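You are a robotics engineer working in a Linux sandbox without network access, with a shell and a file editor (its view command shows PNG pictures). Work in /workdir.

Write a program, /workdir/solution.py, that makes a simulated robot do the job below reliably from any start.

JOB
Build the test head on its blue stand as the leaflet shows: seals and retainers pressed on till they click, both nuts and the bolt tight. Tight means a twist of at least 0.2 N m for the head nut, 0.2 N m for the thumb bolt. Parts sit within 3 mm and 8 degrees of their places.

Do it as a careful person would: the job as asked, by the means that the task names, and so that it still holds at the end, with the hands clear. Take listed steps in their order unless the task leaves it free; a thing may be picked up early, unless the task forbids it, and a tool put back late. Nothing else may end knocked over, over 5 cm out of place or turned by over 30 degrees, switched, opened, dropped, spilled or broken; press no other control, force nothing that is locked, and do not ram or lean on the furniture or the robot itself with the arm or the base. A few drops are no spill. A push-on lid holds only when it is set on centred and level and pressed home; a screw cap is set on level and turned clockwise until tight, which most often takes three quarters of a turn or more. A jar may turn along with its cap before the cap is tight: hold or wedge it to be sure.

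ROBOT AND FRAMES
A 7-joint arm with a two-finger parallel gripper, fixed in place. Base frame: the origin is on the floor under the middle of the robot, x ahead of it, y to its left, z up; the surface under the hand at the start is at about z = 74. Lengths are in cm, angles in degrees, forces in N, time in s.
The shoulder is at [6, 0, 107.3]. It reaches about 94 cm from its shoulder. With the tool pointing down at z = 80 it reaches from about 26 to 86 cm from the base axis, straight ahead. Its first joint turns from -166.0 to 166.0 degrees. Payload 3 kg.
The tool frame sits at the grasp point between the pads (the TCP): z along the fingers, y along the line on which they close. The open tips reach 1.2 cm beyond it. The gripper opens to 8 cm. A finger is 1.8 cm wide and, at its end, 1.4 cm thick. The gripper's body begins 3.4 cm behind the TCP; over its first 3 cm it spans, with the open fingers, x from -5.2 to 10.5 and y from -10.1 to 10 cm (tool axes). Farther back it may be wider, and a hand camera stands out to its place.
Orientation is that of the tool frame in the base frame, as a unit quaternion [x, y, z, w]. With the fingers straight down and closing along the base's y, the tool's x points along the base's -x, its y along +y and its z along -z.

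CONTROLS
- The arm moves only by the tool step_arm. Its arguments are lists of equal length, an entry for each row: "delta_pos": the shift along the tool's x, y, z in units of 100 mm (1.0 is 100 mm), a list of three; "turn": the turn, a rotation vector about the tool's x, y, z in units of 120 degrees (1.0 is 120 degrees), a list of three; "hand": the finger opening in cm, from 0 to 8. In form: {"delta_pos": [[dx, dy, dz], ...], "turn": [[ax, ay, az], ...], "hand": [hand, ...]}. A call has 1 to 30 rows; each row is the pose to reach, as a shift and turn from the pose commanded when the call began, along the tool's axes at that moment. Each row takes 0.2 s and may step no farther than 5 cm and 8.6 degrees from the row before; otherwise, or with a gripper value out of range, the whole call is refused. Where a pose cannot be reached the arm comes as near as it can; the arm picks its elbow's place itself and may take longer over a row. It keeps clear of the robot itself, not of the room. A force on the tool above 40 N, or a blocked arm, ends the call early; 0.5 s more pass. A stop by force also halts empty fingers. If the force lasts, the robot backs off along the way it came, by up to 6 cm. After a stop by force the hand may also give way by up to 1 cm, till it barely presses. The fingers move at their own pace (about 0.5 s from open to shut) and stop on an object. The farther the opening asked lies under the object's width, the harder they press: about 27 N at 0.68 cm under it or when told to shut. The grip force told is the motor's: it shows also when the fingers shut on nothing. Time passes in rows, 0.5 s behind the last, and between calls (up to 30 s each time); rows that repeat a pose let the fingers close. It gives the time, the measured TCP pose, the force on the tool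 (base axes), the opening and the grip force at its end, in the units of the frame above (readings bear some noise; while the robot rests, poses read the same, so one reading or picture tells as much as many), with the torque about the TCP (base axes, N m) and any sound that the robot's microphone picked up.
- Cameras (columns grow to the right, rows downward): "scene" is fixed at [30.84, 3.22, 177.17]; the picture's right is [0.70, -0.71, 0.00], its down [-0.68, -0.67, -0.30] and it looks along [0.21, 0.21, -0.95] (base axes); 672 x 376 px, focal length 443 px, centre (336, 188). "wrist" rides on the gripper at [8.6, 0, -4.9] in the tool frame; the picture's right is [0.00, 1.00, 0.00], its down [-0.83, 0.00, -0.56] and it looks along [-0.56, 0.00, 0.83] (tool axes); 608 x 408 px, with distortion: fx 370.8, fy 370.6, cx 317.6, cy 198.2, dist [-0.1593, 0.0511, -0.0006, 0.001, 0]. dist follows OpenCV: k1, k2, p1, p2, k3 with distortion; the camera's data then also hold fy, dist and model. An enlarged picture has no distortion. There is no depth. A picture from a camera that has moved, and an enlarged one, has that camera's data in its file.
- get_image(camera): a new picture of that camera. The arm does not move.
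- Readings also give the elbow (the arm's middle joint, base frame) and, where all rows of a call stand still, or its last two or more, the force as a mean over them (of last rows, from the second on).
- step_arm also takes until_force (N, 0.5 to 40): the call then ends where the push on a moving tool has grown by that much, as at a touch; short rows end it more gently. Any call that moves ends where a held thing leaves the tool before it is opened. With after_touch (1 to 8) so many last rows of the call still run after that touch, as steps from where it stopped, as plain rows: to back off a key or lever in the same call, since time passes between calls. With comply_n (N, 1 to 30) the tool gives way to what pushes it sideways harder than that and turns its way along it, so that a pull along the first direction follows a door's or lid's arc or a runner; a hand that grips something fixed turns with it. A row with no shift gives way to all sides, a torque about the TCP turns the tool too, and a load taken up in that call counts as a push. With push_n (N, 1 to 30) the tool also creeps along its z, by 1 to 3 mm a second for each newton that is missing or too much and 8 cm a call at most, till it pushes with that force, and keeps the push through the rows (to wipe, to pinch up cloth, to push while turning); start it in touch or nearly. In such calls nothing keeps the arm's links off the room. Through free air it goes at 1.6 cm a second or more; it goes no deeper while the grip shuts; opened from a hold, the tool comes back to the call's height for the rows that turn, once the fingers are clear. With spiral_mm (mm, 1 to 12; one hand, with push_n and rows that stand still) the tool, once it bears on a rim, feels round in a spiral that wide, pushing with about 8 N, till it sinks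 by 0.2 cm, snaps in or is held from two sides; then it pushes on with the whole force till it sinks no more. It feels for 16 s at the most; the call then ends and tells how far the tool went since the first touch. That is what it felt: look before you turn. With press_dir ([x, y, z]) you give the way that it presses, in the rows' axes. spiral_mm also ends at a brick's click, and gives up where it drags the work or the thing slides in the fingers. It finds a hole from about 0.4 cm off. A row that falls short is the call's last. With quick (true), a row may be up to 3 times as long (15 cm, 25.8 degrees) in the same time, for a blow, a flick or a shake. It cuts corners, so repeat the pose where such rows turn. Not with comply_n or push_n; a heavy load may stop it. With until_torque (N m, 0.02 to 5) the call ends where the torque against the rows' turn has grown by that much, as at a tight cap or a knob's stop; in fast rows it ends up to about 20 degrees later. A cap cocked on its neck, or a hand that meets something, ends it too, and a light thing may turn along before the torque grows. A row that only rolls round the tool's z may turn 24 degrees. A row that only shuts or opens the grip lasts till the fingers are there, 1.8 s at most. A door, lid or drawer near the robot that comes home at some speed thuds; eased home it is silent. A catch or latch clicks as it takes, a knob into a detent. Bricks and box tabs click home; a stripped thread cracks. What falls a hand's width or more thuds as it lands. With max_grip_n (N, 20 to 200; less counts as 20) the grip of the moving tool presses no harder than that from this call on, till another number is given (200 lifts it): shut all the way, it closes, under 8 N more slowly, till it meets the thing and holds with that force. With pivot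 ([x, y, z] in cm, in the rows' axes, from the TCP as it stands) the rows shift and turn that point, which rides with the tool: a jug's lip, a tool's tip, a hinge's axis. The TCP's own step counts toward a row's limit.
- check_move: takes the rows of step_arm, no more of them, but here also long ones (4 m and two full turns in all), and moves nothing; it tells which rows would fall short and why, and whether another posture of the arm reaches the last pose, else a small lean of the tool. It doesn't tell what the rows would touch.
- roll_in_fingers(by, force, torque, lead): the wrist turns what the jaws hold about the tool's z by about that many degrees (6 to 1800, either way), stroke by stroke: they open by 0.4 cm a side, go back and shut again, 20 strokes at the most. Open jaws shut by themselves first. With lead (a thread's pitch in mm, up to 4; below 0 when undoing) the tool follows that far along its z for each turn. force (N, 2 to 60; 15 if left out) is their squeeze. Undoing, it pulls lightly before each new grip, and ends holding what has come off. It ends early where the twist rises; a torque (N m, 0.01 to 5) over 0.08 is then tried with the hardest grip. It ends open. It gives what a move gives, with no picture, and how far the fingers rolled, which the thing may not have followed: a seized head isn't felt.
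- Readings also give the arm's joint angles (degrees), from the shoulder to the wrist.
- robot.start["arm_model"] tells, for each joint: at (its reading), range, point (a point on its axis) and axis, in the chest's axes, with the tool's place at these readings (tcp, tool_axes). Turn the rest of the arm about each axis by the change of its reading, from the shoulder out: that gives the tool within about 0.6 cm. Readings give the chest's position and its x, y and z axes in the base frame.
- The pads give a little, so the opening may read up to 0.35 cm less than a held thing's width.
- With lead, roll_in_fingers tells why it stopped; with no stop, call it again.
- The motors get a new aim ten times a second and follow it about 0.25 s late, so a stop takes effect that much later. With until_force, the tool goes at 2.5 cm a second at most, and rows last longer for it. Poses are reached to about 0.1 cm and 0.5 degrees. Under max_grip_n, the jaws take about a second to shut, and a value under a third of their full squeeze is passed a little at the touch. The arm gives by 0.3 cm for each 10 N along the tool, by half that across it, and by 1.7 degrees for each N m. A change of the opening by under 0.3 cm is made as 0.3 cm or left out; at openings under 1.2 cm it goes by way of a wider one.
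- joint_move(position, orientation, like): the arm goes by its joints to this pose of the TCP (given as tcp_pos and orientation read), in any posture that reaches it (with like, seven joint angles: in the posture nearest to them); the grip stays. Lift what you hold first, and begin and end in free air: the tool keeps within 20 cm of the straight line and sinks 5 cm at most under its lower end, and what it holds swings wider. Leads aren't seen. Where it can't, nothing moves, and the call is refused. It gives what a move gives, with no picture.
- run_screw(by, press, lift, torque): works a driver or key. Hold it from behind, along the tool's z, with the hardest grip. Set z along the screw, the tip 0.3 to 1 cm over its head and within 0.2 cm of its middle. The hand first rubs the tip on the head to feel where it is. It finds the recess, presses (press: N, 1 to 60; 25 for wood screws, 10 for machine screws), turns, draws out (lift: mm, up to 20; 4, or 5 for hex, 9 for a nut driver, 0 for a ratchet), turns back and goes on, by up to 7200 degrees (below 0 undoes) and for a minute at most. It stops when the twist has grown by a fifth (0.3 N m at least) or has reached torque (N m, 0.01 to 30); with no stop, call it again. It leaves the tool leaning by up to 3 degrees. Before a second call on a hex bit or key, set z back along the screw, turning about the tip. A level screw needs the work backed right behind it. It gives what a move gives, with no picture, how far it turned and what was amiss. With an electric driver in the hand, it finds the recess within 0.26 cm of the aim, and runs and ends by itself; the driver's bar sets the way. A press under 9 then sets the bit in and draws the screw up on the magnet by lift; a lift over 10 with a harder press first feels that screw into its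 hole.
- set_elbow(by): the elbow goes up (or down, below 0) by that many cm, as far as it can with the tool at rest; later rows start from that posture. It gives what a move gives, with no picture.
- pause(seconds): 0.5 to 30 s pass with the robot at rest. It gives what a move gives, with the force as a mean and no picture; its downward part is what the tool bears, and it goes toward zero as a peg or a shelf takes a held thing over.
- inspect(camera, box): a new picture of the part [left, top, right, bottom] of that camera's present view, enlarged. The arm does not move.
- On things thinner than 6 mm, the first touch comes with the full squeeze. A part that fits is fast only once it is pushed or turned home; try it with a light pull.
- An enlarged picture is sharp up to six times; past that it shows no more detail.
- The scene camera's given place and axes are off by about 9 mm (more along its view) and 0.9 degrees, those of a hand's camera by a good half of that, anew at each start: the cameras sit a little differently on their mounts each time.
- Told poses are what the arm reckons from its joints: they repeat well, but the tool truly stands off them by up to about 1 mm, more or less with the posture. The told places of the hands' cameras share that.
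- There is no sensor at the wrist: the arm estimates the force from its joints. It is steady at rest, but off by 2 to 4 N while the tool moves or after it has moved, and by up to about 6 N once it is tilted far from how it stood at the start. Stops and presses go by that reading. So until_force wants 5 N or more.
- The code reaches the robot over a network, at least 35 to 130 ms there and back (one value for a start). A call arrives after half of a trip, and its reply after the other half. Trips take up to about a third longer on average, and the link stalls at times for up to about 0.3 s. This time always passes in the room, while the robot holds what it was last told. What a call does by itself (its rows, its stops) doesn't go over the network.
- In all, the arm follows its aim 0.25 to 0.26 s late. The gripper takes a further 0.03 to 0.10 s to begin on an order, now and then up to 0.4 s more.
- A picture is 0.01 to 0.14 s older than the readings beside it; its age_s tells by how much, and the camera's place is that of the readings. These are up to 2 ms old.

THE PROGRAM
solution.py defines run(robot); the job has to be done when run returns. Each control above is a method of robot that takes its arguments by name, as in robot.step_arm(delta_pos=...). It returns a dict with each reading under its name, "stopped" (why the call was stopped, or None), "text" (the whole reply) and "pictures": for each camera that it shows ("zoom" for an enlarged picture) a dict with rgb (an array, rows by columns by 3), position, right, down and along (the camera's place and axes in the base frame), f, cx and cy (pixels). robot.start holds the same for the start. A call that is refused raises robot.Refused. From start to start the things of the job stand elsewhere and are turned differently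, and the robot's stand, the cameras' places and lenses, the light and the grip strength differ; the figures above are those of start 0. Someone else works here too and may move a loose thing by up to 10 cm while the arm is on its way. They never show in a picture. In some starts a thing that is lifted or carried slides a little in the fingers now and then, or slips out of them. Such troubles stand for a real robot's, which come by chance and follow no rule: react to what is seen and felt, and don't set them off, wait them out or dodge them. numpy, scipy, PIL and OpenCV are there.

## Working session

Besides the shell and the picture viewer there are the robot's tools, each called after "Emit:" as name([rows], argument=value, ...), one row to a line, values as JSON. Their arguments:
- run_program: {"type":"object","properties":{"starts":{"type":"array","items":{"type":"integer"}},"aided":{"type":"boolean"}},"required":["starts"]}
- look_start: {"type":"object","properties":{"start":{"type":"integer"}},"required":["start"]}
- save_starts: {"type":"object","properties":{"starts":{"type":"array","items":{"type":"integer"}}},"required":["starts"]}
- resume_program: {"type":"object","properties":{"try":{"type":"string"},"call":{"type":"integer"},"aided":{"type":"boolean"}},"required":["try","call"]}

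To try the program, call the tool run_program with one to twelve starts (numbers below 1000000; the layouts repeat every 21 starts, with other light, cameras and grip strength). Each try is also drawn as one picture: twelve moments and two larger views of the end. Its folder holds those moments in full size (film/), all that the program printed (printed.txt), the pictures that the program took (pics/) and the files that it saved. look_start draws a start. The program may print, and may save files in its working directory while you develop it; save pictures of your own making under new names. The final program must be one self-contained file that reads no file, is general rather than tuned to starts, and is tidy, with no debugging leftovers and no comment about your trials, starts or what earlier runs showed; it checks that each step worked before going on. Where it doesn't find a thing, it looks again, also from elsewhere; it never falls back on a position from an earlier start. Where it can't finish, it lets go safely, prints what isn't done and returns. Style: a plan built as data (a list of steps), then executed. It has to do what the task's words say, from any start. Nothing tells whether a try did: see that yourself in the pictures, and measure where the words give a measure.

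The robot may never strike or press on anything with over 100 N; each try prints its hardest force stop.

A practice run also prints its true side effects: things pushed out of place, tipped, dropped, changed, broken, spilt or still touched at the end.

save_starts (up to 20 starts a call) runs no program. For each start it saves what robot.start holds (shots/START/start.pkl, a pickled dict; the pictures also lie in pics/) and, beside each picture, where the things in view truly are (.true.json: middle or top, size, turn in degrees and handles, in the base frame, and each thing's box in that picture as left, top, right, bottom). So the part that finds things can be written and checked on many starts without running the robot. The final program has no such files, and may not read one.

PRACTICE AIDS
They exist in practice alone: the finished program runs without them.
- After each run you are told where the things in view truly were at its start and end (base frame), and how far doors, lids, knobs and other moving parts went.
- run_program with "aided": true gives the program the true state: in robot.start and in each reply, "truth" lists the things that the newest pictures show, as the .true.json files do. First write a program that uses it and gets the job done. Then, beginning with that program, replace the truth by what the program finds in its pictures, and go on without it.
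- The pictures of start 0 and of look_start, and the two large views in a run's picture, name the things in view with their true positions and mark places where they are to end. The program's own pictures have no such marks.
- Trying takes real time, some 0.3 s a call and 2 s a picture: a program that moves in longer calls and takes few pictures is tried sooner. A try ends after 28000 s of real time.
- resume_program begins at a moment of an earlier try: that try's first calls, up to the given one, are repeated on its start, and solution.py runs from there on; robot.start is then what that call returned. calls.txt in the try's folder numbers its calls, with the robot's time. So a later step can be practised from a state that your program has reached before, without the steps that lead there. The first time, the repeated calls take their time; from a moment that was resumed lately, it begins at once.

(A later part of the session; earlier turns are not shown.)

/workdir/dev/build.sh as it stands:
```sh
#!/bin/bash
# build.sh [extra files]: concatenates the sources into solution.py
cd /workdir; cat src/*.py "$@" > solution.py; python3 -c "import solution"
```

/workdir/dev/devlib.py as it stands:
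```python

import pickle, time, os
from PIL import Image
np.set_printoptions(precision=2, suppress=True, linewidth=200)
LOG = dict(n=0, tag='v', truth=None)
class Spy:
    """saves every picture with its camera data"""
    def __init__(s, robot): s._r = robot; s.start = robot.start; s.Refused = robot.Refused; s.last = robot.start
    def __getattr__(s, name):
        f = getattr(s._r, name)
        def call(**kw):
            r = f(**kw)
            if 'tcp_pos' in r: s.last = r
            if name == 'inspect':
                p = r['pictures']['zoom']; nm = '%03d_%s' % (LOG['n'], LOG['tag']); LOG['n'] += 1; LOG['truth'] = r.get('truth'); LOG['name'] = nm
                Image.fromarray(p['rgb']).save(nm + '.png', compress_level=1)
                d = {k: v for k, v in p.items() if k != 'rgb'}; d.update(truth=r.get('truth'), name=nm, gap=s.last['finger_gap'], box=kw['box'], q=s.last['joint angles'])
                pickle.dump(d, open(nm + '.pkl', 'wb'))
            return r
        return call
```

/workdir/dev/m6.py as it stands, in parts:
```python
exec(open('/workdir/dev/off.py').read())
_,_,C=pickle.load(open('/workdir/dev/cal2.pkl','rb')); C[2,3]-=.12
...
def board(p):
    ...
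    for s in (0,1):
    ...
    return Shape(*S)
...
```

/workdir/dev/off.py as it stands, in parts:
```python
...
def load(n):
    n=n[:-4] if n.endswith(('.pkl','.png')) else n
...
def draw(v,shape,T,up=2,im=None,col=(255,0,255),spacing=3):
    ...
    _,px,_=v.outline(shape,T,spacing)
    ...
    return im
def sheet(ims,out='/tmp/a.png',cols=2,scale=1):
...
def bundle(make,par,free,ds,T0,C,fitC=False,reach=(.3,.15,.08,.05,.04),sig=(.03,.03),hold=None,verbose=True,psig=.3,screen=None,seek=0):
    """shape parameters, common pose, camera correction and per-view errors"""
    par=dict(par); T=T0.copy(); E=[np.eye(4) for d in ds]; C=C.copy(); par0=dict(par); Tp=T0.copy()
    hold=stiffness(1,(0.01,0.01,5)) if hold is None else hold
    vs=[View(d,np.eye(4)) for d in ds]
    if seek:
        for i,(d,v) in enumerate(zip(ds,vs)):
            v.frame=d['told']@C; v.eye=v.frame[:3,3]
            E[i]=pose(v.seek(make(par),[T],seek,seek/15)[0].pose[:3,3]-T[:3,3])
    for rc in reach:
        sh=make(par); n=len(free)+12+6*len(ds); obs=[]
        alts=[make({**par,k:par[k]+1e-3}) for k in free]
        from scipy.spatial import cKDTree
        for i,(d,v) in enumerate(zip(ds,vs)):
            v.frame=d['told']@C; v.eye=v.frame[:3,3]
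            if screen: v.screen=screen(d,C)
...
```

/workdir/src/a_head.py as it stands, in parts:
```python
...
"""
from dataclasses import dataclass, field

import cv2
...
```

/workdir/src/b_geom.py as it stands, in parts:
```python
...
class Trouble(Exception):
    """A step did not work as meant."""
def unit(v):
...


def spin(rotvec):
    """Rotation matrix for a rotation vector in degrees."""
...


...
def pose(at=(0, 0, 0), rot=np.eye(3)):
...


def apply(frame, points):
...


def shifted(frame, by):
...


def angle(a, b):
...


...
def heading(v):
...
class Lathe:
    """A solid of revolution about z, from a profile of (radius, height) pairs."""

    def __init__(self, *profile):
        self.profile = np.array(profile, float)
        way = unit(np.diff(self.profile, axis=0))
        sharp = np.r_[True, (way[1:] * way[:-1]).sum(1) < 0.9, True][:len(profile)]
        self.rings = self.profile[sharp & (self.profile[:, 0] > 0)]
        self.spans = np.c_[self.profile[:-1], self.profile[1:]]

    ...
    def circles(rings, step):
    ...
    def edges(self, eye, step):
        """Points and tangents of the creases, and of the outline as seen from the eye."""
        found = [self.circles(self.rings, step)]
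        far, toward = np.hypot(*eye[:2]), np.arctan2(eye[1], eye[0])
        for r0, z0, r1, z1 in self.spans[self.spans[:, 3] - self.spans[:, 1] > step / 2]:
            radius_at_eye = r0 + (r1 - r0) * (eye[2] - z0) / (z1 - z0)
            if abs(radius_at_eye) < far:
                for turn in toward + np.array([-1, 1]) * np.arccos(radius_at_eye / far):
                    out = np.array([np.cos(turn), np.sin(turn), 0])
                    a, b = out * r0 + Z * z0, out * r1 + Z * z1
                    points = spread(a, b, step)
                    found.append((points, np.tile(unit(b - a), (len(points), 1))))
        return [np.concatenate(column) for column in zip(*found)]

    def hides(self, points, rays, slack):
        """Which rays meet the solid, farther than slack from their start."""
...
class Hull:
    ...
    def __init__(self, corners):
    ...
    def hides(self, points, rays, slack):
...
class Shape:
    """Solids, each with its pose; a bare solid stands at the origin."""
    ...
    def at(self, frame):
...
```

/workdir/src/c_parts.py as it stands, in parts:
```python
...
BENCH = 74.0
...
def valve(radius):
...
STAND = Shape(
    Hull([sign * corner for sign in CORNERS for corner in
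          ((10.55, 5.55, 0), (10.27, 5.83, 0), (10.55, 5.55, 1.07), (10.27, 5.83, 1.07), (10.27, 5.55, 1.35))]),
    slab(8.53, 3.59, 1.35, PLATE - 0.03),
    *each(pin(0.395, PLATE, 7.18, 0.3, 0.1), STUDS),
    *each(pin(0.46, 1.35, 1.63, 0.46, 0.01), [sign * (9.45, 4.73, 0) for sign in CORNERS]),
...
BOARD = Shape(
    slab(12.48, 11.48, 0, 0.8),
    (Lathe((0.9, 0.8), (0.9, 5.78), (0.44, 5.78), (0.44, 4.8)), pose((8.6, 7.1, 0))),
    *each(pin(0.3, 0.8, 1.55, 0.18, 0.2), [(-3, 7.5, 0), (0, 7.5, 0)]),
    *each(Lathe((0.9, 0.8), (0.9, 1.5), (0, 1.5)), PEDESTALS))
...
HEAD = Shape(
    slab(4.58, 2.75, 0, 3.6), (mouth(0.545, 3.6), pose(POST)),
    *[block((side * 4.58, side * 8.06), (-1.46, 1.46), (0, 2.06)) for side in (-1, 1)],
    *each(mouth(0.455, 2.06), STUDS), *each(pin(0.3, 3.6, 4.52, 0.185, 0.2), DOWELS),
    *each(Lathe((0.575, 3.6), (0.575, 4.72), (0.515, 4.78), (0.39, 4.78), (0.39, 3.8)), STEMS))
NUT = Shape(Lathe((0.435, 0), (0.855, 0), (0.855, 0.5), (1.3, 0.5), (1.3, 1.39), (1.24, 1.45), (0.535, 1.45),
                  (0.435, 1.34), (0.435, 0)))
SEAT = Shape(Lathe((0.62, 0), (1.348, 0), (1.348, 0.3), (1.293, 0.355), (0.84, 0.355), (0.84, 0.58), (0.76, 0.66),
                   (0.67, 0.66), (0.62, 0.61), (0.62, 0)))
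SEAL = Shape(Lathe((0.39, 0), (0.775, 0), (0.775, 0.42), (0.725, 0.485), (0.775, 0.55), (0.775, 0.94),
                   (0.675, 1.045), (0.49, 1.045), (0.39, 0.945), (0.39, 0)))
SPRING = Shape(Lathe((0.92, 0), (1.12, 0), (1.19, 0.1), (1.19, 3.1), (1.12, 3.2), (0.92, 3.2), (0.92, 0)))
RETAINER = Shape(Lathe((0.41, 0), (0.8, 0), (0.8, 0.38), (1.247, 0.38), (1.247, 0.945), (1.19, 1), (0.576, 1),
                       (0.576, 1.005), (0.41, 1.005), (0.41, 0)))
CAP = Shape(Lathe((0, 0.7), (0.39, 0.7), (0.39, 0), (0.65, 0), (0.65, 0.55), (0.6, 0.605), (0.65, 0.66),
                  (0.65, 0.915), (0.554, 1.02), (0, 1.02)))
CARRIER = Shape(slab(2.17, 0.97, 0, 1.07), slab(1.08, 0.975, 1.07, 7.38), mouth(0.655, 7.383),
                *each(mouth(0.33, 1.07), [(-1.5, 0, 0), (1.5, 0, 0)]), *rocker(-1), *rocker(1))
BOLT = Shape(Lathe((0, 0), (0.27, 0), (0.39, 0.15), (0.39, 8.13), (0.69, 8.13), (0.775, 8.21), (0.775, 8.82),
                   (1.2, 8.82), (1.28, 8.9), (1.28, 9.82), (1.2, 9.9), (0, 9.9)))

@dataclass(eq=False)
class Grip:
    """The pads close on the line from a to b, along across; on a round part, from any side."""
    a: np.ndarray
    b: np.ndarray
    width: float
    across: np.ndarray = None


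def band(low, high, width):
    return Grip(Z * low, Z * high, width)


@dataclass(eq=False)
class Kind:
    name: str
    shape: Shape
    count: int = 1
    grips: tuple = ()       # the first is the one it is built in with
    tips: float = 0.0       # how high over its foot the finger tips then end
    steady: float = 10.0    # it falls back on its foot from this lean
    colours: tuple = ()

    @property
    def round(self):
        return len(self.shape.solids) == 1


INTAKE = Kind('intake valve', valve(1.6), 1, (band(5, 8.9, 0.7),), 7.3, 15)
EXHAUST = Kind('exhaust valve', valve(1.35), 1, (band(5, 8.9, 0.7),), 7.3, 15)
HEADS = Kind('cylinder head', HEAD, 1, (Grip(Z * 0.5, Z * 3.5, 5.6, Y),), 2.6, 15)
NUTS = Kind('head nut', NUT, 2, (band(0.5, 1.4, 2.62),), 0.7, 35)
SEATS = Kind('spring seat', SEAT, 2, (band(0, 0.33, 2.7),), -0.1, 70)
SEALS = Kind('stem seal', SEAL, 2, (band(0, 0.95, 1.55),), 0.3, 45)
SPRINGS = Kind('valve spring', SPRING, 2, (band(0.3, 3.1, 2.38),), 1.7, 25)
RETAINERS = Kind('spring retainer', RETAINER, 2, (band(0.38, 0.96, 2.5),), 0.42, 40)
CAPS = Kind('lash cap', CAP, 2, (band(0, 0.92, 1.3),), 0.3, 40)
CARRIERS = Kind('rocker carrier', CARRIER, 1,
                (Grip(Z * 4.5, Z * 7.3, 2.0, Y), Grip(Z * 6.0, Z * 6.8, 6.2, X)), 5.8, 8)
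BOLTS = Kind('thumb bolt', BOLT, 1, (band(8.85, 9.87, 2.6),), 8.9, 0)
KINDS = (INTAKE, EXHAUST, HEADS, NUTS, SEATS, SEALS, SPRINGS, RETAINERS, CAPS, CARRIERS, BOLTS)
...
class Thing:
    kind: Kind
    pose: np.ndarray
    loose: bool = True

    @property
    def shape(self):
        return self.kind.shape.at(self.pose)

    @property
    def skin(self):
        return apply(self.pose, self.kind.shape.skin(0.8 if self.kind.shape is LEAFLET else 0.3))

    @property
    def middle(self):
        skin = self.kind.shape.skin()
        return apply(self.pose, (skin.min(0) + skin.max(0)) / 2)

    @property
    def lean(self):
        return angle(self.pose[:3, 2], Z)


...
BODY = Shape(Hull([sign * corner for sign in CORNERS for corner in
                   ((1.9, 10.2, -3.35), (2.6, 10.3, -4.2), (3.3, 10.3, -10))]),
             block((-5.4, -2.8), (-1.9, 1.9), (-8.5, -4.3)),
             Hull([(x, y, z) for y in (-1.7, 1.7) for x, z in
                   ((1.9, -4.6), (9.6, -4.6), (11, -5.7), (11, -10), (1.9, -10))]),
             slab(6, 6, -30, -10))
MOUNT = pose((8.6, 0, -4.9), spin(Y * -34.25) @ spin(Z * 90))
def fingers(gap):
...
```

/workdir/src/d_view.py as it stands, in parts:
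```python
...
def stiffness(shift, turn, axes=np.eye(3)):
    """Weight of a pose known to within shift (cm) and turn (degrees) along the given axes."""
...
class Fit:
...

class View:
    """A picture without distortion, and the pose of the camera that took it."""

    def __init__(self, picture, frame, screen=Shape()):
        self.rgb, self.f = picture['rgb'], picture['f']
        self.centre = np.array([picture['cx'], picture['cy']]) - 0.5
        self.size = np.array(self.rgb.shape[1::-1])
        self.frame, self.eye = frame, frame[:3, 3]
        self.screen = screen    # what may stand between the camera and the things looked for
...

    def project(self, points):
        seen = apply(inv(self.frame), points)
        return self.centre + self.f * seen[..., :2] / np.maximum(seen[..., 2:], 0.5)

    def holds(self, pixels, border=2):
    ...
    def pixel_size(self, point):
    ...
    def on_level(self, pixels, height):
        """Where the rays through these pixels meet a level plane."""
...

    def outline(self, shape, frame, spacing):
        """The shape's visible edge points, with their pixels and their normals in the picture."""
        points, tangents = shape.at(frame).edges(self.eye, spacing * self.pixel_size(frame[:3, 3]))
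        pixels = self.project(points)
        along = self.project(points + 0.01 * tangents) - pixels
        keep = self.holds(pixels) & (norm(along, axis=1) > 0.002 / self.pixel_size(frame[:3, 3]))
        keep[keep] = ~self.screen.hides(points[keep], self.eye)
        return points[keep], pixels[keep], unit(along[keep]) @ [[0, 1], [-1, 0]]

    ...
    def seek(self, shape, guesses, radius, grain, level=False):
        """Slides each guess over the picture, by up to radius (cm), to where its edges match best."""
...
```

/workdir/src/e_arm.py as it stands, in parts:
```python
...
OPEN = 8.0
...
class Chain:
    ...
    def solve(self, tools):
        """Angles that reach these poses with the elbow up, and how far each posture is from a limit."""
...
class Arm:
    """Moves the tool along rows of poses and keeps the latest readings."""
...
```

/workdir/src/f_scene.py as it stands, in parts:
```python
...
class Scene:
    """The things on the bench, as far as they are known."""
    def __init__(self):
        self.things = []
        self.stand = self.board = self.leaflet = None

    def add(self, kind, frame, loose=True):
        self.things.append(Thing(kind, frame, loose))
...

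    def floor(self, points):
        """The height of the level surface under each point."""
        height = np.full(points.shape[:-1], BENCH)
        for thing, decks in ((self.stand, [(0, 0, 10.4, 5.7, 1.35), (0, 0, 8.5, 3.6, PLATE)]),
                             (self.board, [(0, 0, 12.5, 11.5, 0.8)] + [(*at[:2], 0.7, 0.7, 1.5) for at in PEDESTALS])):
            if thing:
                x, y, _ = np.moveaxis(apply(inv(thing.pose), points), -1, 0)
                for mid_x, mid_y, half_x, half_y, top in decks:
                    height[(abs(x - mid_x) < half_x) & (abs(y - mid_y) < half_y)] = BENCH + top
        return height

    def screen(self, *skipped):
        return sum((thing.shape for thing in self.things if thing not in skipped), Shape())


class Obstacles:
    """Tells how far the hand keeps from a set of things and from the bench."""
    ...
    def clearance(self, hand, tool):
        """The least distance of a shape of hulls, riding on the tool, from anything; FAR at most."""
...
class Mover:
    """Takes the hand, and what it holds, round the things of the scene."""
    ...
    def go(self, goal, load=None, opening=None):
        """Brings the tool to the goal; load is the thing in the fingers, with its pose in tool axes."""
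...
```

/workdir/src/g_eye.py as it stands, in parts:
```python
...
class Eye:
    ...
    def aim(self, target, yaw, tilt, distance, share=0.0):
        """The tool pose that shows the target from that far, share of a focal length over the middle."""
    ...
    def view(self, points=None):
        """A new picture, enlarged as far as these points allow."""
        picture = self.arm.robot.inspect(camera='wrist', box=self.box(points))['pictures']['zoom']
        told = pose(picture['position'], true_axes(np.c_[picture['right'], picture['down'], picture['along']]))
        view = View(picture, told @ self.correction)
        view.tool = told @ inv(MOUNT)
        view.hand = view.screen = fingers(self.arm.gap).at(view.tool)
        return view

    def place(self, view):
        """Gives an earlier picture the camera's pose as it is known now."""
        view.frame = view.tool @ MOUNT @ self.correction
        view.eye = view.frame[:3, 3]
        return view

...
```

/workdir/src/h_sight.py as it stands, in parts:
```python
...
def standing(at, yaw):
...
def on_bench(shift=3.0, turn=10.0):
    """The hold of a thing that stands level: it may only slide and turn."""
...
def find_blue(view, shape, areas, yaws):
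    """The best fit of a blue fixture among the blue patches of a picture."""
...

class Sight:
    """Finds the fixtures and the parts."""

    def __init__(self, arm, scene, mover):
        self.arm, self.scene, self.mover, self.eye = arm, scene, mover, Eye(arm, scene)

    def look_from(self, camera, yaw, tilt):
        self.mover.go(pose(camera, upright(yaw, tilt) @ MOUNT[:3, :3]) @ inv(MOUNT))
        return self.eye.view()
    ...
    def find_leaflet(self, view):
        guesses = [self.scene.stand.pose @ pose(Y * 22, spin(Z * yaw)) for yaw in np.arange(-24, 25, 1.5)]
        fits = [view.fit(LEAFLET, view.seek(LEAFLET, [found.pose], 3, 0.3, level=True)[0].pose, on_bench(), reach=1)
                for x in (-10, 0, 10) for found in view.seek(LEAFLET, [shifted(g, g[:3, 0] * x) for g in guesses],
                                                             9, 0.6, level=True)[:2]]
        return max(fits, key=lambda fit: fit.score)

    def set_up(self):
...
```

View /tmp/a.png

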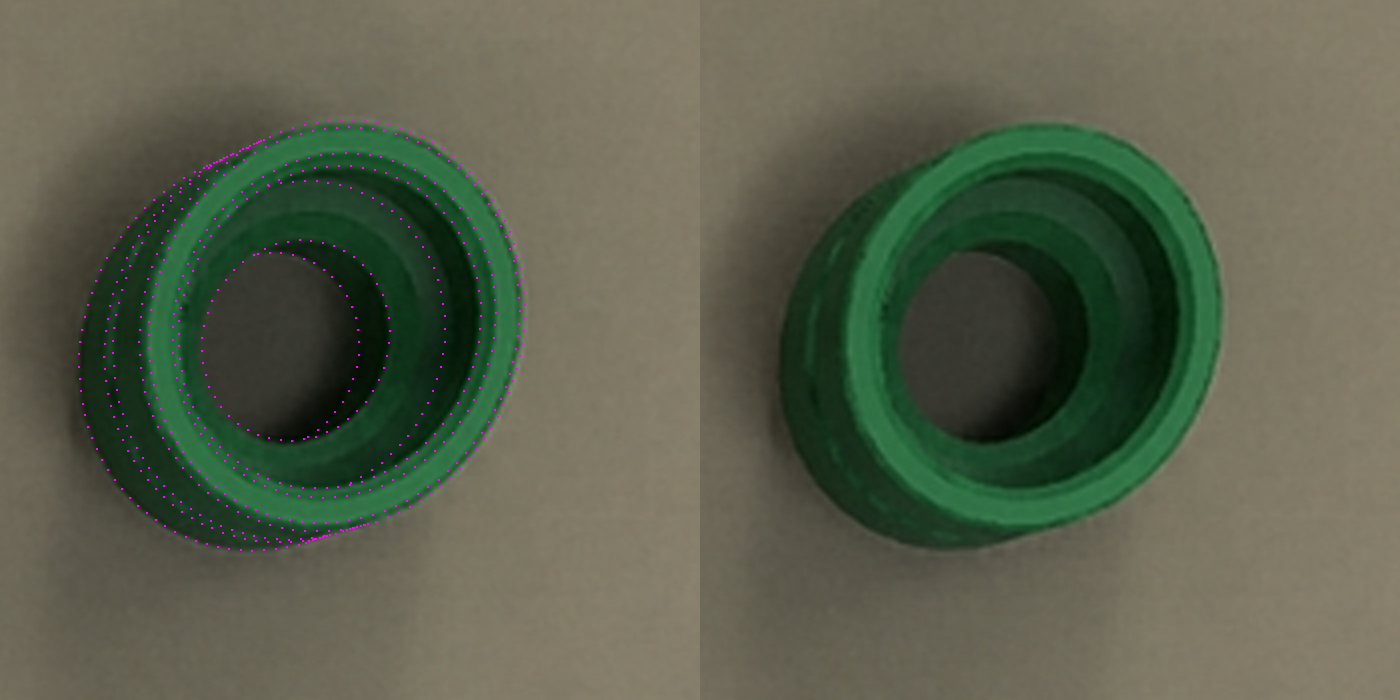

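```bash
cd /workdir; python3 - <<'EOF'
s=open('/workdir/src/c_parts.py').read()
a=s.index('SEAL = '); b=s.index('SPRING = ')
s=s[:a]+'''SEAL = Shape(Lathe((0.66, 0), (0.775, 0), (0.775, 0.42), (0.725, 0.485), (0.775, 0.55), (0.775, 0.94),
                   (0.675, 1.045), (0.49, 1.045), (0.39, 0.945), (0.39, 0.55), (0.5, 0.45), (0.61, 0.45),
                   (0.61, 0.05), (0.66, 0)))
'''+s[b:]
a=s.index('@dataclass(eq=False)\nclass Kind'); b=s.index('@dataclass(eq=False)\nclass Thing')
s=s[:a]+'''@dataclass(eq=False)
class Kind:
    name: str
    shape: Shape
    count: int = 1
    colour: str = ''
    leans: tuple = ()       # the leans at which it may come to rest
    steady: float = 0.0     # it falls back on its foot from this lean
    tips: float = 0.0       # how high over its foot the finger tips end when it is built in
    grips: tuple = ()       # the first is the one it is built in with

    @property
    def round(self):
        return len(self.shape.solids) == 1

    @property
    def middle(self):
        return (self.shape.skin().min(0) + self.shape.skin().max(0)) / 2

    @property
    def size(self):
        return np.ptp(self.shape.skin(), axis=0).max()


ANY = (0, 30, 58, 90, 122, 150, 180)
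INTAKE = Kind('intake valve', valve(1.6), 1, 'steel', (0, 98), 15, 7.3, (band(5, 8.9, 0.7),))
EXHAUST = Kind('exhaust valve', valve(1.35), 1, 'black', (0, 96.5), 15, 7.3, (band(5, 8.9, 0.7),))
HEADS = Kind('cylinder head', HEAD, 1, 'steel', (0,), 15, 2.6, (Grip(Z * 0.5, Z * 3.5, 5.6, Y),))
NUTS = Kind('head nut', NUT, 2, 'brass', ANY, 35, 0.7, (band(0.5, 1.4, 2.62),))
SEATS = Kind('spring seat', SEAT, 2, 'brass', ANY, 70, -0.1, (band(0, 0.33, 2.7),))
SEALS = Kind('stem seal', SEAL, 2, 'green', ANY, 45, 0.3, (band(0, 0.95, 1.55),))
SPRINGS = Kind('valve spring', SPRING, 2, 'red', (0, 25, 65, 90), 25, 1.7, (band(0.3, 3.1, 2.38),))
RETAINERS = Kind('spring retainer', RETAINER, 2, 'black', ANY, 30, 0.42, (band(0.38, 0.96, 2.5),))
CAPS = Kind('lash cap', CAP, 2, 'steel', ANY, 40, 0.3, (band(0, 0.92, 1.3),))
CARRIERS = Kind('rocker carrier', CARRIER, 1, 'orange', (0, 75, 98), 8, 5.8,
                (Grip(Z * 4.5, Z * 7.3, 2.0, Y), Grip(Z * 6.0, Z * 6.8, 6.2, X)))
BOLTS = Kind('thumb bolt', BOLT, 1, 'black', (84,), 0, 8.9, (band(8.85, 9.87, 2.6),))
KINDS = (CARRIERS, HEADS, SPRINGS, SEALS, BOLTS, EXHAUST, RETAINERS, SEATS, NUTS, INTAKE, CAPS)


'''+s[b:]
s=s.replace('''        skin = self.kind.shape.skin()
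        return apply(self.pose, (skin.min(0) + skin.max(0)) / 2)
''','''        return apply(self.pose, self.kind.middle)
''')
open('/workdir/src/c_parts.py','w').write(s)

s=open('/workdir/src/f_scene.py').read()
s=s.replace('''    def screen(self, *skipped):
        return sum((thing.shape for thing in self.things if thing not in skipped), Shape())
''','''    def screen(self, eye, point, radius, *skipped):
        """The things that may hide some of what lies within radius of the point."""
        way, found = unit(eye - point), Shape()
        for thing in self.things:
            if thing not in skipped:
                skin = thing.skin - point
                ahead = skin @ way
                if (norm(skin - np.outer(ahead, way), axis=1)[ahead > -radius] < radius + 0.5).any():
                    found += thing.shape
        return found
''')
open('/workdir/src/f_scene.py','w').write(s)

s=open('/workdir/src/d_view.py').read()
s=s.replace('''    def outline(self, shape, frame, spacing):''','''    def covered(self, points, margin):
        """The mask of pixels within margin (cm) of these points."""
        mask, pixels = np.zeros(self.tone.shape[:2], np.uint8), self.project(points)
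        column, row = pixels[self.holds(pixels, 0)].round().astype(int).T
        mask[row, column] = 1
        width = 2 * min(30, round(margin / self.pixel_size(points.mean(0)))) + 1
        return cv2.dilate(mask, cv2.getStructuringElement(cv2.MORPH_ELLIPSE, (width, width))) > 0

    def outline(self, shape, frame, spacing):''')
s+='''
    def explained(self, shape, frame):
        """The share of the picture's edges on the shape that are edges of the shape."""
        if 'ridges' not in self.maps:
            gx, gy = (cv2.Sobel(self.tone, -1, dx, 1 - dx, scale=1 / 8) for dx in (1, 0))
            thin = cv2.Canny((gx * 2000).astype(np.int16), (gy * 2000).astype(np.int16), 20, 30, L2gradient=True)
            square = (gx ** 2 + gy ** 2).sum(2)
            self.maps['ridges'] = (thin > 0) * square / (square + 0.04 ** 2)
        points = self.outline(shape, frame, 2)[0]
        if len(points) < 12:
            return 0.0
        inside = self.maps['ridges'] * self.covered(apply(frame, shape.skin()), 0.3)
        return (inside * self.covered(points, 2.4 * self.pixel_size(points.mean(0)))).sum() / (inside.sum() + 1)
'''
open('/workdir/src/d_view.py','w').write(s)
EOF
cat > src/h_parts_finding.py <<'EOF'


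# ---------------------------------------------------------------- telling parts in pictures

def colours(view):
    """Masks of the pixels of each colour that parts have."""
    if 'colours' not in view.maps:
        red, green, blue = np.moveaxis(view.tone, 2, 0)
        warm, yellow = red - green, green - blue
        view.maps['colours'] = {
            'green': (warm < -0.22) & (yellow > 0.08),
            'red': (warm > 0.4) & (yellow < 0.2 + 0.08 * warm),
            'orange': (warm > 0.36) & (yellow > 0.2 + 0.08 * warm),
            'brass': (abs(warm - 0.15) < 0.22) & (yellow > 0.45),
            'black': (green < np.percentile(green, 75) - 0.62) & (np.hypot(warm, yellow) < 0.25)}
        view.maps['colours']['steel'] = ~np.any(list(view.maps['colours'].values()), axis=0)
    return view.maps['colours']


def filled(view, near, radius):
    """The picture with the gaps between a spring's coils painted over, which leaves a plain outline."""
    red = colours(view)['red'].astype(np.uint8)
    width = int(0.5 / view.pixel_size(near)) | 1
    count, labels, stats, middles = cv2.connectedComponentsWithStats(cv2.dilate(red, np.ones((width, width))))
    copy = replace(view, rgb=view.rgb.copy())
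    for label in range(1, count):
        pixels = np.argwhere((labels == label) & (red > 0))[:, ::-1]
        if len(pixels) > 30 and norm(middles[label] - view.project(near)) < (radius + 2) / view.pixel_size(near):
            cv2.fillConvexPoly(copy.rgb, cv2.convexHull(pixels), (200, 0, 0))
    return copy


def rests(kind):
    """The turns in which a part of this kind may lie."""
    turns = []
    for lean in kind.leans:
        count = 1 if kind.round and lean % 180 == 0 else int(np.clip(kind.size * 5, 12, 60))
        sides = (0,) if kind.round or not lean else (0, 180, 90, 270) if lean < 90 else (180,)
        turns += [spin(Z * yaw) @ spin(X * lean) @ spin(Z * side)
                  for yaw in np.arange(count) * 360 / count for side in sides]
    return turns


def settled(scene, view, kind, frame):
    """The pose moved along the line of sight till the part rests on what is under it."""
    skin = apply(frame, kind.shape.skin())
    skin = skin[np.argsort(skin[:, 2])[np.linspace(0, len(skin) ** 0.5 - 0.1, 250).astype(float).__pow__(2).astype(int)]]
    way = unit(skin.mean(0) - view.eye)
    moves = np.outer(np.arange(-1.3, 1.3, 0.02), way / -way[2])
    points = skin + moves[:, None]
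    gaps = (points[..., 2] - scene.floor(points)).min(1)
    touching = np.flatnonzero((gaps[:-1] >= 0) & (gaps[1:] < 0))
    return shifted(frame, moves[touching[0]]) if len(touching) else frame


def fit_resting(scene, view, kind, guesses, radius, tries=1):
    """The best fit of a part that rests near one of these poses."""
    grain = max(0.05, radius / 14, kind.size / 35 * (len(guesses) > 1))
    if kind is SPRINGS:
        view, shape = filled(view, apply(guesses[0], kind.middle), radius), SPRING_OUTLINE
    else:
        shape = kind.shape
    best = Fit(guesses[0])
    for found in view.seek(shape, guesses, radius, grain, level=True)[:tries]:
        lean = angle(found.pose[:3, 2], Z)
        level = lean < 1 or lean > 179
        hold = stiffness((1, 1, 0.03), (0.2, 0.2, 10)) if level else stiffness((1, 1, 0.3), 12)
        fit = view.fit(shape, found.pose, hold, reach=max(2 * grain, 0.1 if level else 0.25))
        fit = view.fit(shape, settled(scene, view, kind, fit.pose), hold + stiffness((9, 9, 0.05), 90), reach=0.08)
        fit.parts = fit.score, view.explained(shape, fit.pose)
        fit.score = np.sqrt(fit.score * fit.parts[1])
        best = fit if fit.score > best.score else best
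    return best


def identify(scene, view, kind, point):
    """The best fit of a part of this kind, in any way it may lie, about where the point is seen."""
    guesses = []
    for turn in rests(kind):
        height = -((kind.shape.skin() - kind.middle) @ turn[2]).min()
        middle = view.on_level(view.project(point), scene.floor(point[None])[0] + height)
        guesses.append(pose(middle - turn @ kind.middle, turn))
    groups = [[g for g in guesses if abs(angle(g[:3, 2], Z) - lean) < 1] for lean in kind.leans]
    fits = [fit_resting(scene, view, kind, group, 0.2 + 0.45 * kind.size, 1 + (len(group) > 1)) for group in groups]
    return sorted(fits, key=lambda fit: -fit.score)
EOF
python3 - <<'EOF'
s=open('/workdir/src/d_view.py').read()
a=s.index('class View'); b=s.index('    def project')
s=s[:a]+'''@dataclass(eq=False)
class View:
    """A picture without distortion, and the pose of the camera that took it."""
    rgb: np.ndarray
    f: float
    centre: np.ndarray
    frame: np.ndarray
    tool: np.ndarray = None
    hand: Shape = field(default_factory=Shape)
    screen: Shape = field(default_factory=Shape)    # what may stand between the camera and the thing looked for

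    def __post_init__(self):
        self.size, self.maps = np.array(self.rgb.shape[1::-1]), {}

    @property
    def eye(self):
        return self.frame[:3, 3]

    @cached_property
    def tone(self):
        return cv2.GaussianBlur(np.log(self.rgb.astype(np.float32) + 20), (0, 0), 0.9)

'''+s[b:]
open('/workdir/src/d_view.py','w').write(s)
s=open('/workdir/src/a_head.py').read()
s=s.replace('from dataclasses import dataclass, field\n','from dataclasses import dataclass, field, replace\nfrom functools import cached_property\n')
open('/workdir/src/a_head.py','w').write(s)
s=open('/workdir/src/g_eye.py').read()
s=s.replace('''        view = View(picture, told @ self.correction)
        view.tool = told @ inv(MOUNT)
        view.hand = view.screen = fingers(self.arm.gap).at(view.tool)
        return view
''','''        tool = told @ inv(MOUNT)
        hand = fingers(self.arm.gap).at(tool)
        centre = np.array([picture['cx'], picture['cy']]) - 0.5
        return View(picture['rgb'], picture['f'], centre, told @ self.correction, tool, hand, hand)
''').replace("        view.eye = view.frame[:3, 3]\n","")
open('/workdir/src/g_eye.py','w').write(s)
s=open('/workdir/src/c_parts.py').read()
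s=s.replace("RETAINER = ","SPRING_OUTLINE = Shape(Lathe((0, 0), (1.12, 0), (1.19, 0.1), (1.19, 3.1), (1.12, 3.2), (0, 3.2), outline=True))\nRETAINER = ",1)
open('/workdir/src/c_parts.py','w').write(s)
s=open('/workdir/src/b_geom.py').read()
s=s.replace('''    def __init__(self, *profile):
        self.profile = np.array(profile, float)
''','''    def __init__(self, *profile, outline=False):
        self.profile, self.outline = np.array(profile, float), outline      # outline: it shows no creases
''').replace('''        found = [self.circles(self.rings, step)]
''','''        points, tangents = self.circles(self.rings, step)
        if self.outline:
            behind = ~self.hides(points, unit(points - eye), 0.1)
            points, tangents = points[behind], tangents[behind]
        found = [(points, tangents)]
''')
open('/workdir/src/b_geom.py','w').write(s)
s=open('/workdir/dev/off.py').read()
s=s.replace("vs=[View(d,np.eye(4)) for d in ds]","vs=[mkview(d) for d in ds]").replace("; v.eye=v.frame[:3,3]","")
s+='''
def mkview(d,C=np.eye(4)):
    tool=d['told']@inv(MOUNT); hand=fingers(d['gap']).at(tool)
    return View(d['rgb'],d['f'],np.array([d['cx'],d['cy']])-.5,d['told']@C,tool,hand,hand)
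NAMES={'bright_intake_valve':INTAKE,'black_exhaust_valve':EXHAUST,'cylinder_head':HEADS,'head_nut':NUTS,'spring_seat':SEATS,'stem_seal':SEALS,'valve_spring':SPRINGS,'spring_retainer':RETAINERS,'lash_cap':CAPS,'rocker_carrier':CARRIERS,'thumb_bolt':BOLTS}
def crop(v,shape,T,size=300,skin=None):
    c=v.project(apply(T,shape.skin())); lo=np.maximum(0,c.min(0)-15).astype(int); hi=np.minimum(v.size,c.max(0)+15).astype(int)
    if (hi<=lo).any(): return np.zeros((10,10,3),np.uint8)
    up=min(size/(hi-lo)); im=draw(v,shape,T,up,spacing=4)
    return im[int(lo[1]*up):int(hi[1]*up),int(lo[0]*up):int(hi[0]*up)].copy()
def label(im,t): cv2.putText(im,t,(2,12),0,.42,(255,255,0)); return im
'''
open('/workdir/dev/off.py','w').write(s)
EOF
cat > /tmp/c.py <<'EOF'
exec(open('/workdir/dev/off.py').read())
R='/workdir/runs/011_start0/'; cal=pickle.load(open(R+'cal.pk','rb')); C=cal['C']
sc=Scene(); sc.stand=sc.add(Kind('stand',STAND),cal['stand'],False); sc.board=sc.add(Kind('board',BOARD),standing((71.0,4.9),-49),False)
ims=[]
for f in sorted(glob.glob(R+'0*.pkl')):
    n=f.split('/')[-1][4:-4]
    if n not in NAMES: continue
    d=load(f); v=mkview(d,C); th=min([t for t in d['truth'] if t['name']==n.replace('_',' ')],key=lambda t:norm(v.project(np.array(t['centre']))-v.size/2))
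    P=np.array(th['centre']); v.screen=v.hand+sc.screen(v.eye,P,2); k=NAMES[n]
    for kk in [k]+[o for o in KINDS if o.colour==k.colour and o is not k and (o.size<4)==(k.size<4)]:
        t=time.time(); fits=identify(sc,v,kk,P+[.2,.2,0]); b=Thing(kk,fits[0].pose)
        print('  ' if kk is not k else '',kk.name,'%.1fs'%(time.time()-t),b.middle-P,th['tilt'],' '.join('%d:%.2f(%.2f,%.2f)'%(angle(f.pose[:3,2],Z),f.score,*getattr(f,'parts',(0,0))) for f in fits[:3]))
        if kk is k: ims.append(label(crop(v,k.shape,fits[0].pose),n))
sheet(ims,cols=5)
EOF
python3 /tmp/c.py
```

```text
 spring seat 0.7s [-0.046 -0.04   0.033] 0 0:0.79(0.80,0.79) 5:0.58(0.49,0.68) 22:0.43(0.37,0.51)
   head nut 0.6s [ 0.204 -0.445  0.489] 0 0:0.50(0.62,0.41) 0:0.50(0.62,0.41) 132:0.37(0.41,0.34)
 valve spring 0.5s [-0.076 -0.123  0.042] 0 0:0.74(0.80,0.69) 20:0.48(0.48,0.48) 43:0.35(0.29,0.41)
 spring seat 0.7s [-0.066 -0.046  0.031] 0 0:0.77(0.76,0.77) 5:0.56(0.48,0.65) 33:0.40(0.34,0.47)
   head nut 0.6s [ 0.025 -0.554  0.431] 0 0:0.49(0.59,0.40) 50:0.40(0.40,0.41) 49:0.40(0.40,0.39)
 valve spring 0.5s [-0.066 -0.202  0.019] 0 0:0.57(0.63,0.52) 9:0.46(0.55,0.38) 61:0.37(0.46,0.30)
 lash cap 0.5s [-0.012 -0.085  0.03 ] 0 0:0.79(0.82,0.75) 25:0.64(0.63,0.65) 25:0.63(0.63,0.63)
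 stem seal 0.7s [-0.029 -0.084  0.036] 180 179:0.79(0.76,0.82) 0:0.56(0.56,0.56) 157:0.54(0.48,0.62)
 spring retainer 0.6s [-0.07  -0.17   0.048] 53 52:0.64(0.74,0.54) 86:0.32(0.32,0.33) 118:0.31(0.31,0.32)
 stem seal 0.5s [-0.104 -0.127  0.044] 0 0:0.79(0.81,0.77) 179:0.57(0.47,0.69) 152:0.51(0.42,0.63)
 intake valve 0.2s [-0.039 -0.08   0.007] 0 0:0.54(0.66,0.44) 105:0.26(0.22,0.30)
   cylinder head 0.4s [ 1.847 -3.986 -2.108] 0 0:0.18(0.13,0.25)
 rocker carrier 1.9s [-0.109 -0.121  0.072] 0 0:0.57(0.71,0.46) 71:0.24(0.28,0.21) 100:0.17(0.18,0.16)
 head nut 0.5s [-0.093 -0.057  0.05 ] 0 0:0.62(0.71,0.54) 46:0.43(0.37,0.50) 25:0.42(0.43,0.42)
   spring seat 0.5s [-0.526  0.22  -0.368] 0 0:0.42(0.35,0.52) 60:0.35(0.27,0.46) 128:0.34(0.36,0.33)
 spring retainer 0.5s [-0.089 -0.203  0.019] 0 0:0.71(0.84,0.60) 81:0.52(0.53,0.52) 179:0.46(0.49,0.44)
 cylinder head 0.4s [-0.082 -0.148  0.006] 0 0:0.57(0.75,0.44)
   intake valve 0.2s [ 0.503 -3.299 -2.502] 0 111:0.28(0.27,0.29) 0:0.22(0.18,0.26)
 head nut 0.5s [-0.113 -0.197  0.028] 0 0:0.75(0.86,0.65) 22:0.51(0.50,0.52) 40:0.49(0.45,0.53)
   spring seat 0.5s [ 0.828  0.176 -1.755] 0 139:0.46(0.47,0.44) 0:0.44(0.35,0.56) 138:0.43(0.44,0.43)
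 exhaust valve 0.2s [-0.059 -0.176  0.016] 0 0:0.55(0.79,0.38) 94:0.24(0.20,0.29)
   thumb bolt 0.1s [-1.414  3.475 -3.601] 0 84:0.29(0.28,0.30)
```

```bash
cd /workdir; python3 - <<'EOF'
s=open('/workdir/src/h_parts_finding.py').read()
a=s.index('def filled'); b=s.index('def rests')
s=s[:a]+'''def solid(mask, gap):
    """The outlines of a mask's patches, with gaps of so many pixels closed."""
    disc = cv2.getStructuringElement(cv2.MORPH_ELLIPSE, (int(gap) | 1,) * 2)
    closed = cv2.morphologyEx(mask.astype(np.uint8), cv2.MORPH_CLOSE, disc)
    return cv2.findContours(closed, cv2.RETR_EXTERNAL, cv2.CHAIN_APPROX_NONE)[0]


def looks(view, kind, near):
    """The picture and the shape to fit; a spring's coils are painted over, which leaves a plain outline."""
    if kind is not SPRINGS:
        return view, kind.shape
    if 'painted' not in view.maps:
        outlines = solid(colours(view)['red'], min(1.1 / view.pixel_size(near), 90))
        view.maps['painted'] = replace(view, rgb=cv2.drawContours(view.rgb.copy(), outlines, -1, (200, 0, 0), -1))
    view.maps['painted'].screen = view.screen
    return view.maps['painted'], SPRING_OUTLINE


def strange(view, scene):
    """The mask of what stands on the bench and looks like neither bench nor board."""
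    rows, columns = np.indices(view.tone.shape[:2])
    ground = view.on_level(np.stack([columns, rows], -1), BENCH + 0.5)
    hue, light = -np.diff(view.tone, axis=2), view.tone[..., 1]
    on_board = (abs(apply(inv(scene.board.pose), ground)[..., :2]) < (12.5, 11.5)).all(-1)
    plain = norm(hue - scene.hue, axis=2) < 0.12
    if plain.sum() < 2000:
        return plain & False
    plain = norm(hue - np.median(hue[plain], 0), axis=2) < 0.075
    bench = [c for c in solid(cv2.erode(plain.astype(np.uint8), np.ones((5, 5))), 1) if cv2.contourArea(c) > 1500]
    if not bench:
        return plain & False
    inside = cv2.fillConvexPoly(np.zeros(plain.shape, np.uint8), cv2.convexHull(np.concatenate(bench)), 1) > 0
    if on_board.sum() > 200:
        near_board = cv2.dilate(on_board.astype(np.uint8), np.ones((7, 7))) > 0
        inner = cv2.erode(on_board.astype(np.uint8), np.ones((7, 7))) > 0
        plain = plain & ~inner | near_board & (norm(hue - np.median(hue[on_board], 0), axis=2) < 0.11)
    usual = cv2.medianBlur((light * 45).astype(np.uint8), 41) / 45
    return (~plain | (light > usual + 0.25) | (light < usual - 0.6)) & inside & (norm(ground[..., :2], axis=2) < 105)


def patches(view, mask, area):
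    """The thickest point, on the bench, of each patch of at least this area (cm2) that is seen whole."""
    found = []
    for outline in solid(cv2.morphologyEx(mask.astype(np.uint8), cv2.MORPH_OPEN, np.ones((2, 2))), 3):
        depth = cv2.distanceTransform(cv2.drawContours(np.zeros(mask.shape, np.uint8), [outline], -1, 1, -1),
                                      cv2.DIST_L2, 3)
        pixel = np.argwhere(depth > 0.85 * depth.max())[:, ::-1]
        pixel = pixel[norm(pixel - pixel.mean(0), axis=1).argmin()]
        point = view.on_level(pixel, BENCH + 1)
        size = view.pixel_size(point)
        if (depth > 0).sum() * size ** 2 > area and depth.max() * size > 0.27 and view.holds(pixel, 2 * depth.max()):
            found.append((depth.max(), point))
    return [point for _, point in sorted(found, key=lambda patch: -patch[0])]


'''+s[b:]
s=s.replace('''    if kind is SPRINGS:
        view, shape = filled(view, apply(guesses[0], kind.middle), radius), SPRING_OUTLINE
    else:
        shape = kind.shape
''','''    view, shape = looks(view, kind, guesses[0][:3, 3])
''').replace("0.2 + 0.45 * kind.size","0.25 + 0.5 * kind.size").replace("    return sorted(fits, key=lambda fit: -fit.score)","    return max(fits, key=lambda fit: fit.score)")
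s=s.replace('''    skin = skin[np.argsort(skin[:, 2])[np.linspace(0, len(skin) ** 0.5 - 0.1, 250).astype(float).__pow__(2).astype(int)]]
''','''    skin = skin[np.argsort(skin[:, 2])[(np.linspace(0, 0.99, 250) ** 2 * len(skin)).astype(int)]]
''')
open('/workdir/src/h_parts_finding.py','w').write(s)
s=open('/workdir/src/c_parts.py').read()
s=s.replace("    loose: bool = True\n","    loose: bool = True\n    score: float = 0.0      # how well it matched the picture it was found in\n")
open('/workdir/src/c_parts.py','w').write(s)
s=open('/workdir/src/f_scene.py').read()
s=s.replace('''        self.stand = self.board = self.leaflet = None
''','''        self.stand = self.board = self.leaflet = None
        self.hue = None         # the bench's colour
''').replace('''    def floor(self''','''    def of(self, kind):
        return [thing for thing in self.things if thing.kind is kind]

    def floor(self''')
open('/workdir/src/f_scene.py','w').write(s)
s=open('/workdir/src/h_sight.py').read()
s=s.replace("class Sight:",'''def around(points, margin):
    return (np.reshape(points, (-1, 1, 3)) + margin * np.r_[np.eye(3), -np.eye(3)]).reshape(-1, 3)


SEARCHES = (('orange', 2, [CARRIERS]), ('steel', 25, [HEADS]), ('red', 1.2, [SPRINGS]), ('green', 0.5, [SEALS]),
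            ('black', 1, [RETAINERS, EXHAUST, BOLTS]), ('brass', 0.8, [SEATS, NUTS]), ('steel', 0.3, [CAPS, INTAKE]))


class Sight:''')
s+='''        rows, columns = np.indices(wide.tone.shape[:2])[:, ::4, ::4]
        near = norm(wide.on_level(np.stack([columns, rows], -1), BENCH) - stand.pose[:3, 3], axis=2) < 20
        scene.hue = np.median(-np.diff(wide.tone[::4, ::4][near & (wide.tone[::4, ::4, 0] > wide.tone[::4, ::4, 2])]), 0)
        self.find_board()

    def look_at(self, point, distance=38):
        """A whole picture from above the point, or as nearly above it as the arm reaches."""
        for tilt in (26, 18, 10, 0, -10, -20):
            tool = self.eye.aim(point, heading(point), tilt, distance, 0.12)
            if self.arm.chain.solve([tool])[1][0] > 3 and Obstacles(self.scene).clearance(BODY + fingers(OPEN), tool) > 2:
                self.mover.go(tool, opening=OPEN)
                return self.eye.view()
        return None

    def find_board(self):
        scene = self.scene
        for place in ((28, 0, 0), (-28, 0, 0), (45, 5, 0), (0, 0, 0)):
            view = self.look_at(apply(scene.stand.pose, place), 44)
            if view:
                fit = find_blue(view, BOARD, (400, 900), lambda _, yaw: [yaw + a + b for a in (0, 90, 180, 270) for b in (-3, 0, 3)])
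                fit = view.fit(BOARD, standing(fit.pose[:3, 3], heading(fit.pose[:3, 0])), on_bench(), reach=0.6)
                print('board', fit.score, fit.pose[:3, 3], heading(fit.pose[:3, 0]))
                if fit.score > 0.45:
                    scene.board = scene.add(Kind('kitting board', BOARD), fit.pose, loose=False)
                    return
        raise Trouble('the kitting board is not to be seen')

    def known(self, view):
        """The mask of what the fingers and the known things take up in a picture."""
        mask = view.covered(view.hand.skin(), 0.3)
        for thing in self.scene.things:
            skin = thing.skin[thing.skin[:, 2] > BENCH + 0.9] if thing is self.scene.board else thing.skin
            mask |= view.covered(skin, 0.9 if thing is self.scene.leaflet else 0.35)
        return mask

    def close_view(self, points, margin, *skipped):
        view = self.eye.view(around(points, margin))
        middle = points.mean(0)
        view.screen = view.hand + self.scene.screen(view.eye, middle, norm(points - middle, axis=1).max() + margin, *skipped)
        return view

    def tell(self, view, point, kinds):
        """What part, of one of these kinds, is seen at the point; or None."""
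        found, close = [], None
        for kind in kinds:
            if kind.size > 4:
                view.screen = view.hand + self.scene.screen(view.eye, point, kind.size)
                rough = identify(self.scene, view, kind, point)
                print('   rough', kind.name, '%.2f' % rough.score)
                if rough.score < 0.38:
                    continue
                part = Thing(kind, rough.pose)
                fit = identify(self.scene, self.close_view(part.skin, 1), kind, part.middle)
            else:
                close = close or self.close_view(point[None], 2.6)
                fit = identify(self.scene, close, kind, point)
            found.append(Thing(kind, fit.pose, score=fit.score))
            print('  ', kind.name, point[:2], '%.2f' % fit.score, 'lean %.0f' % found[-1].lean)
            if fit.score > 0.68:
                break
        best = max(found, key=lambda part: part.score, default=None)
        return best if best and best.score > (0.45 if best.kind.size > 4 else 0.5) else None

    def scan(self, view):
        """Adds the parts that a whole picture shows and that are not known yet."""
        scene = self.scene
        unknown = strange(view, scene) & ~self.known(view)
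        for colour, area, kinds in SEARCHES:
            tried = []
            while True:
                points = [point for point in patches(view, unknown & colours(view)[colour], area)
                          if all(norm(point - other) > 1 for other in tried)]
                if not points or len(tried) > 7:
                    break
                tried.append(points[0])
                part = self.tell(view, points[0], kinds)
                if part and all(norm(part.middle - other.middle) > 1 for other in scene.things):
                    scene.things.append(part)
                    unknown &= ~view.covered(part.skin, 0.4)

    def survey(self):
        for x, y in ((30, -6), (38, 14), (2, 12), (-30, 10), (-30, -8), (0, -8)):
            view = self.look_at(apply(self.scene.stand.pose, (x, y, 0)))
            print('view', x, y, view is not None)
            if view:
                self.scan(view)
'''
open('/workdir/src/h_sight.py','w').write(s)
EOF
cat >> dev/devlib.py <<'EOF'
def dump(scene, eye, name):
    pickle.dump(dict(C=eye.correction, hue=scene.hue, things=[(t.kind.name, t.pose, t.loose, t.score) for t in scene.things]), open(name, 'wb'))
EOF
cat > dev/x3.py <<'EOF'
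def run(robot):
    robot = Spy(robot); arm = Arm(robot); scene = Scene(); mover = Mover(arm, scene); sight = Sight(arm, scene, mover); eye = sight.eye
    t = time.time(); LOG['tag'] = 'setup'
    sight.set_up(); print('t', time.time() - t, robot.last['time']); LOG['tag'] = 'survey'
    sight.survey(); dump(scene, eye, 'cal.pk')
    print('\n' * 40)
    print('t %.0f %.0f' % (time.time() - t, robot.last['time']), 'count', {k.name: len(scene.of(k)) for k in KINDS if len(scene.of(k)) != k.count}, 'low', [(p.kind.name, round(p.score, 2)) for p in scene.things if p.loose and p.score < .56], 'lean', [(p.kind.name, round(p.lean)) for p in scene.things if p.lean > 3])
EOF
dev/build.sh dev/devlib.py dev/x3.py
```

```text
(no output)
```

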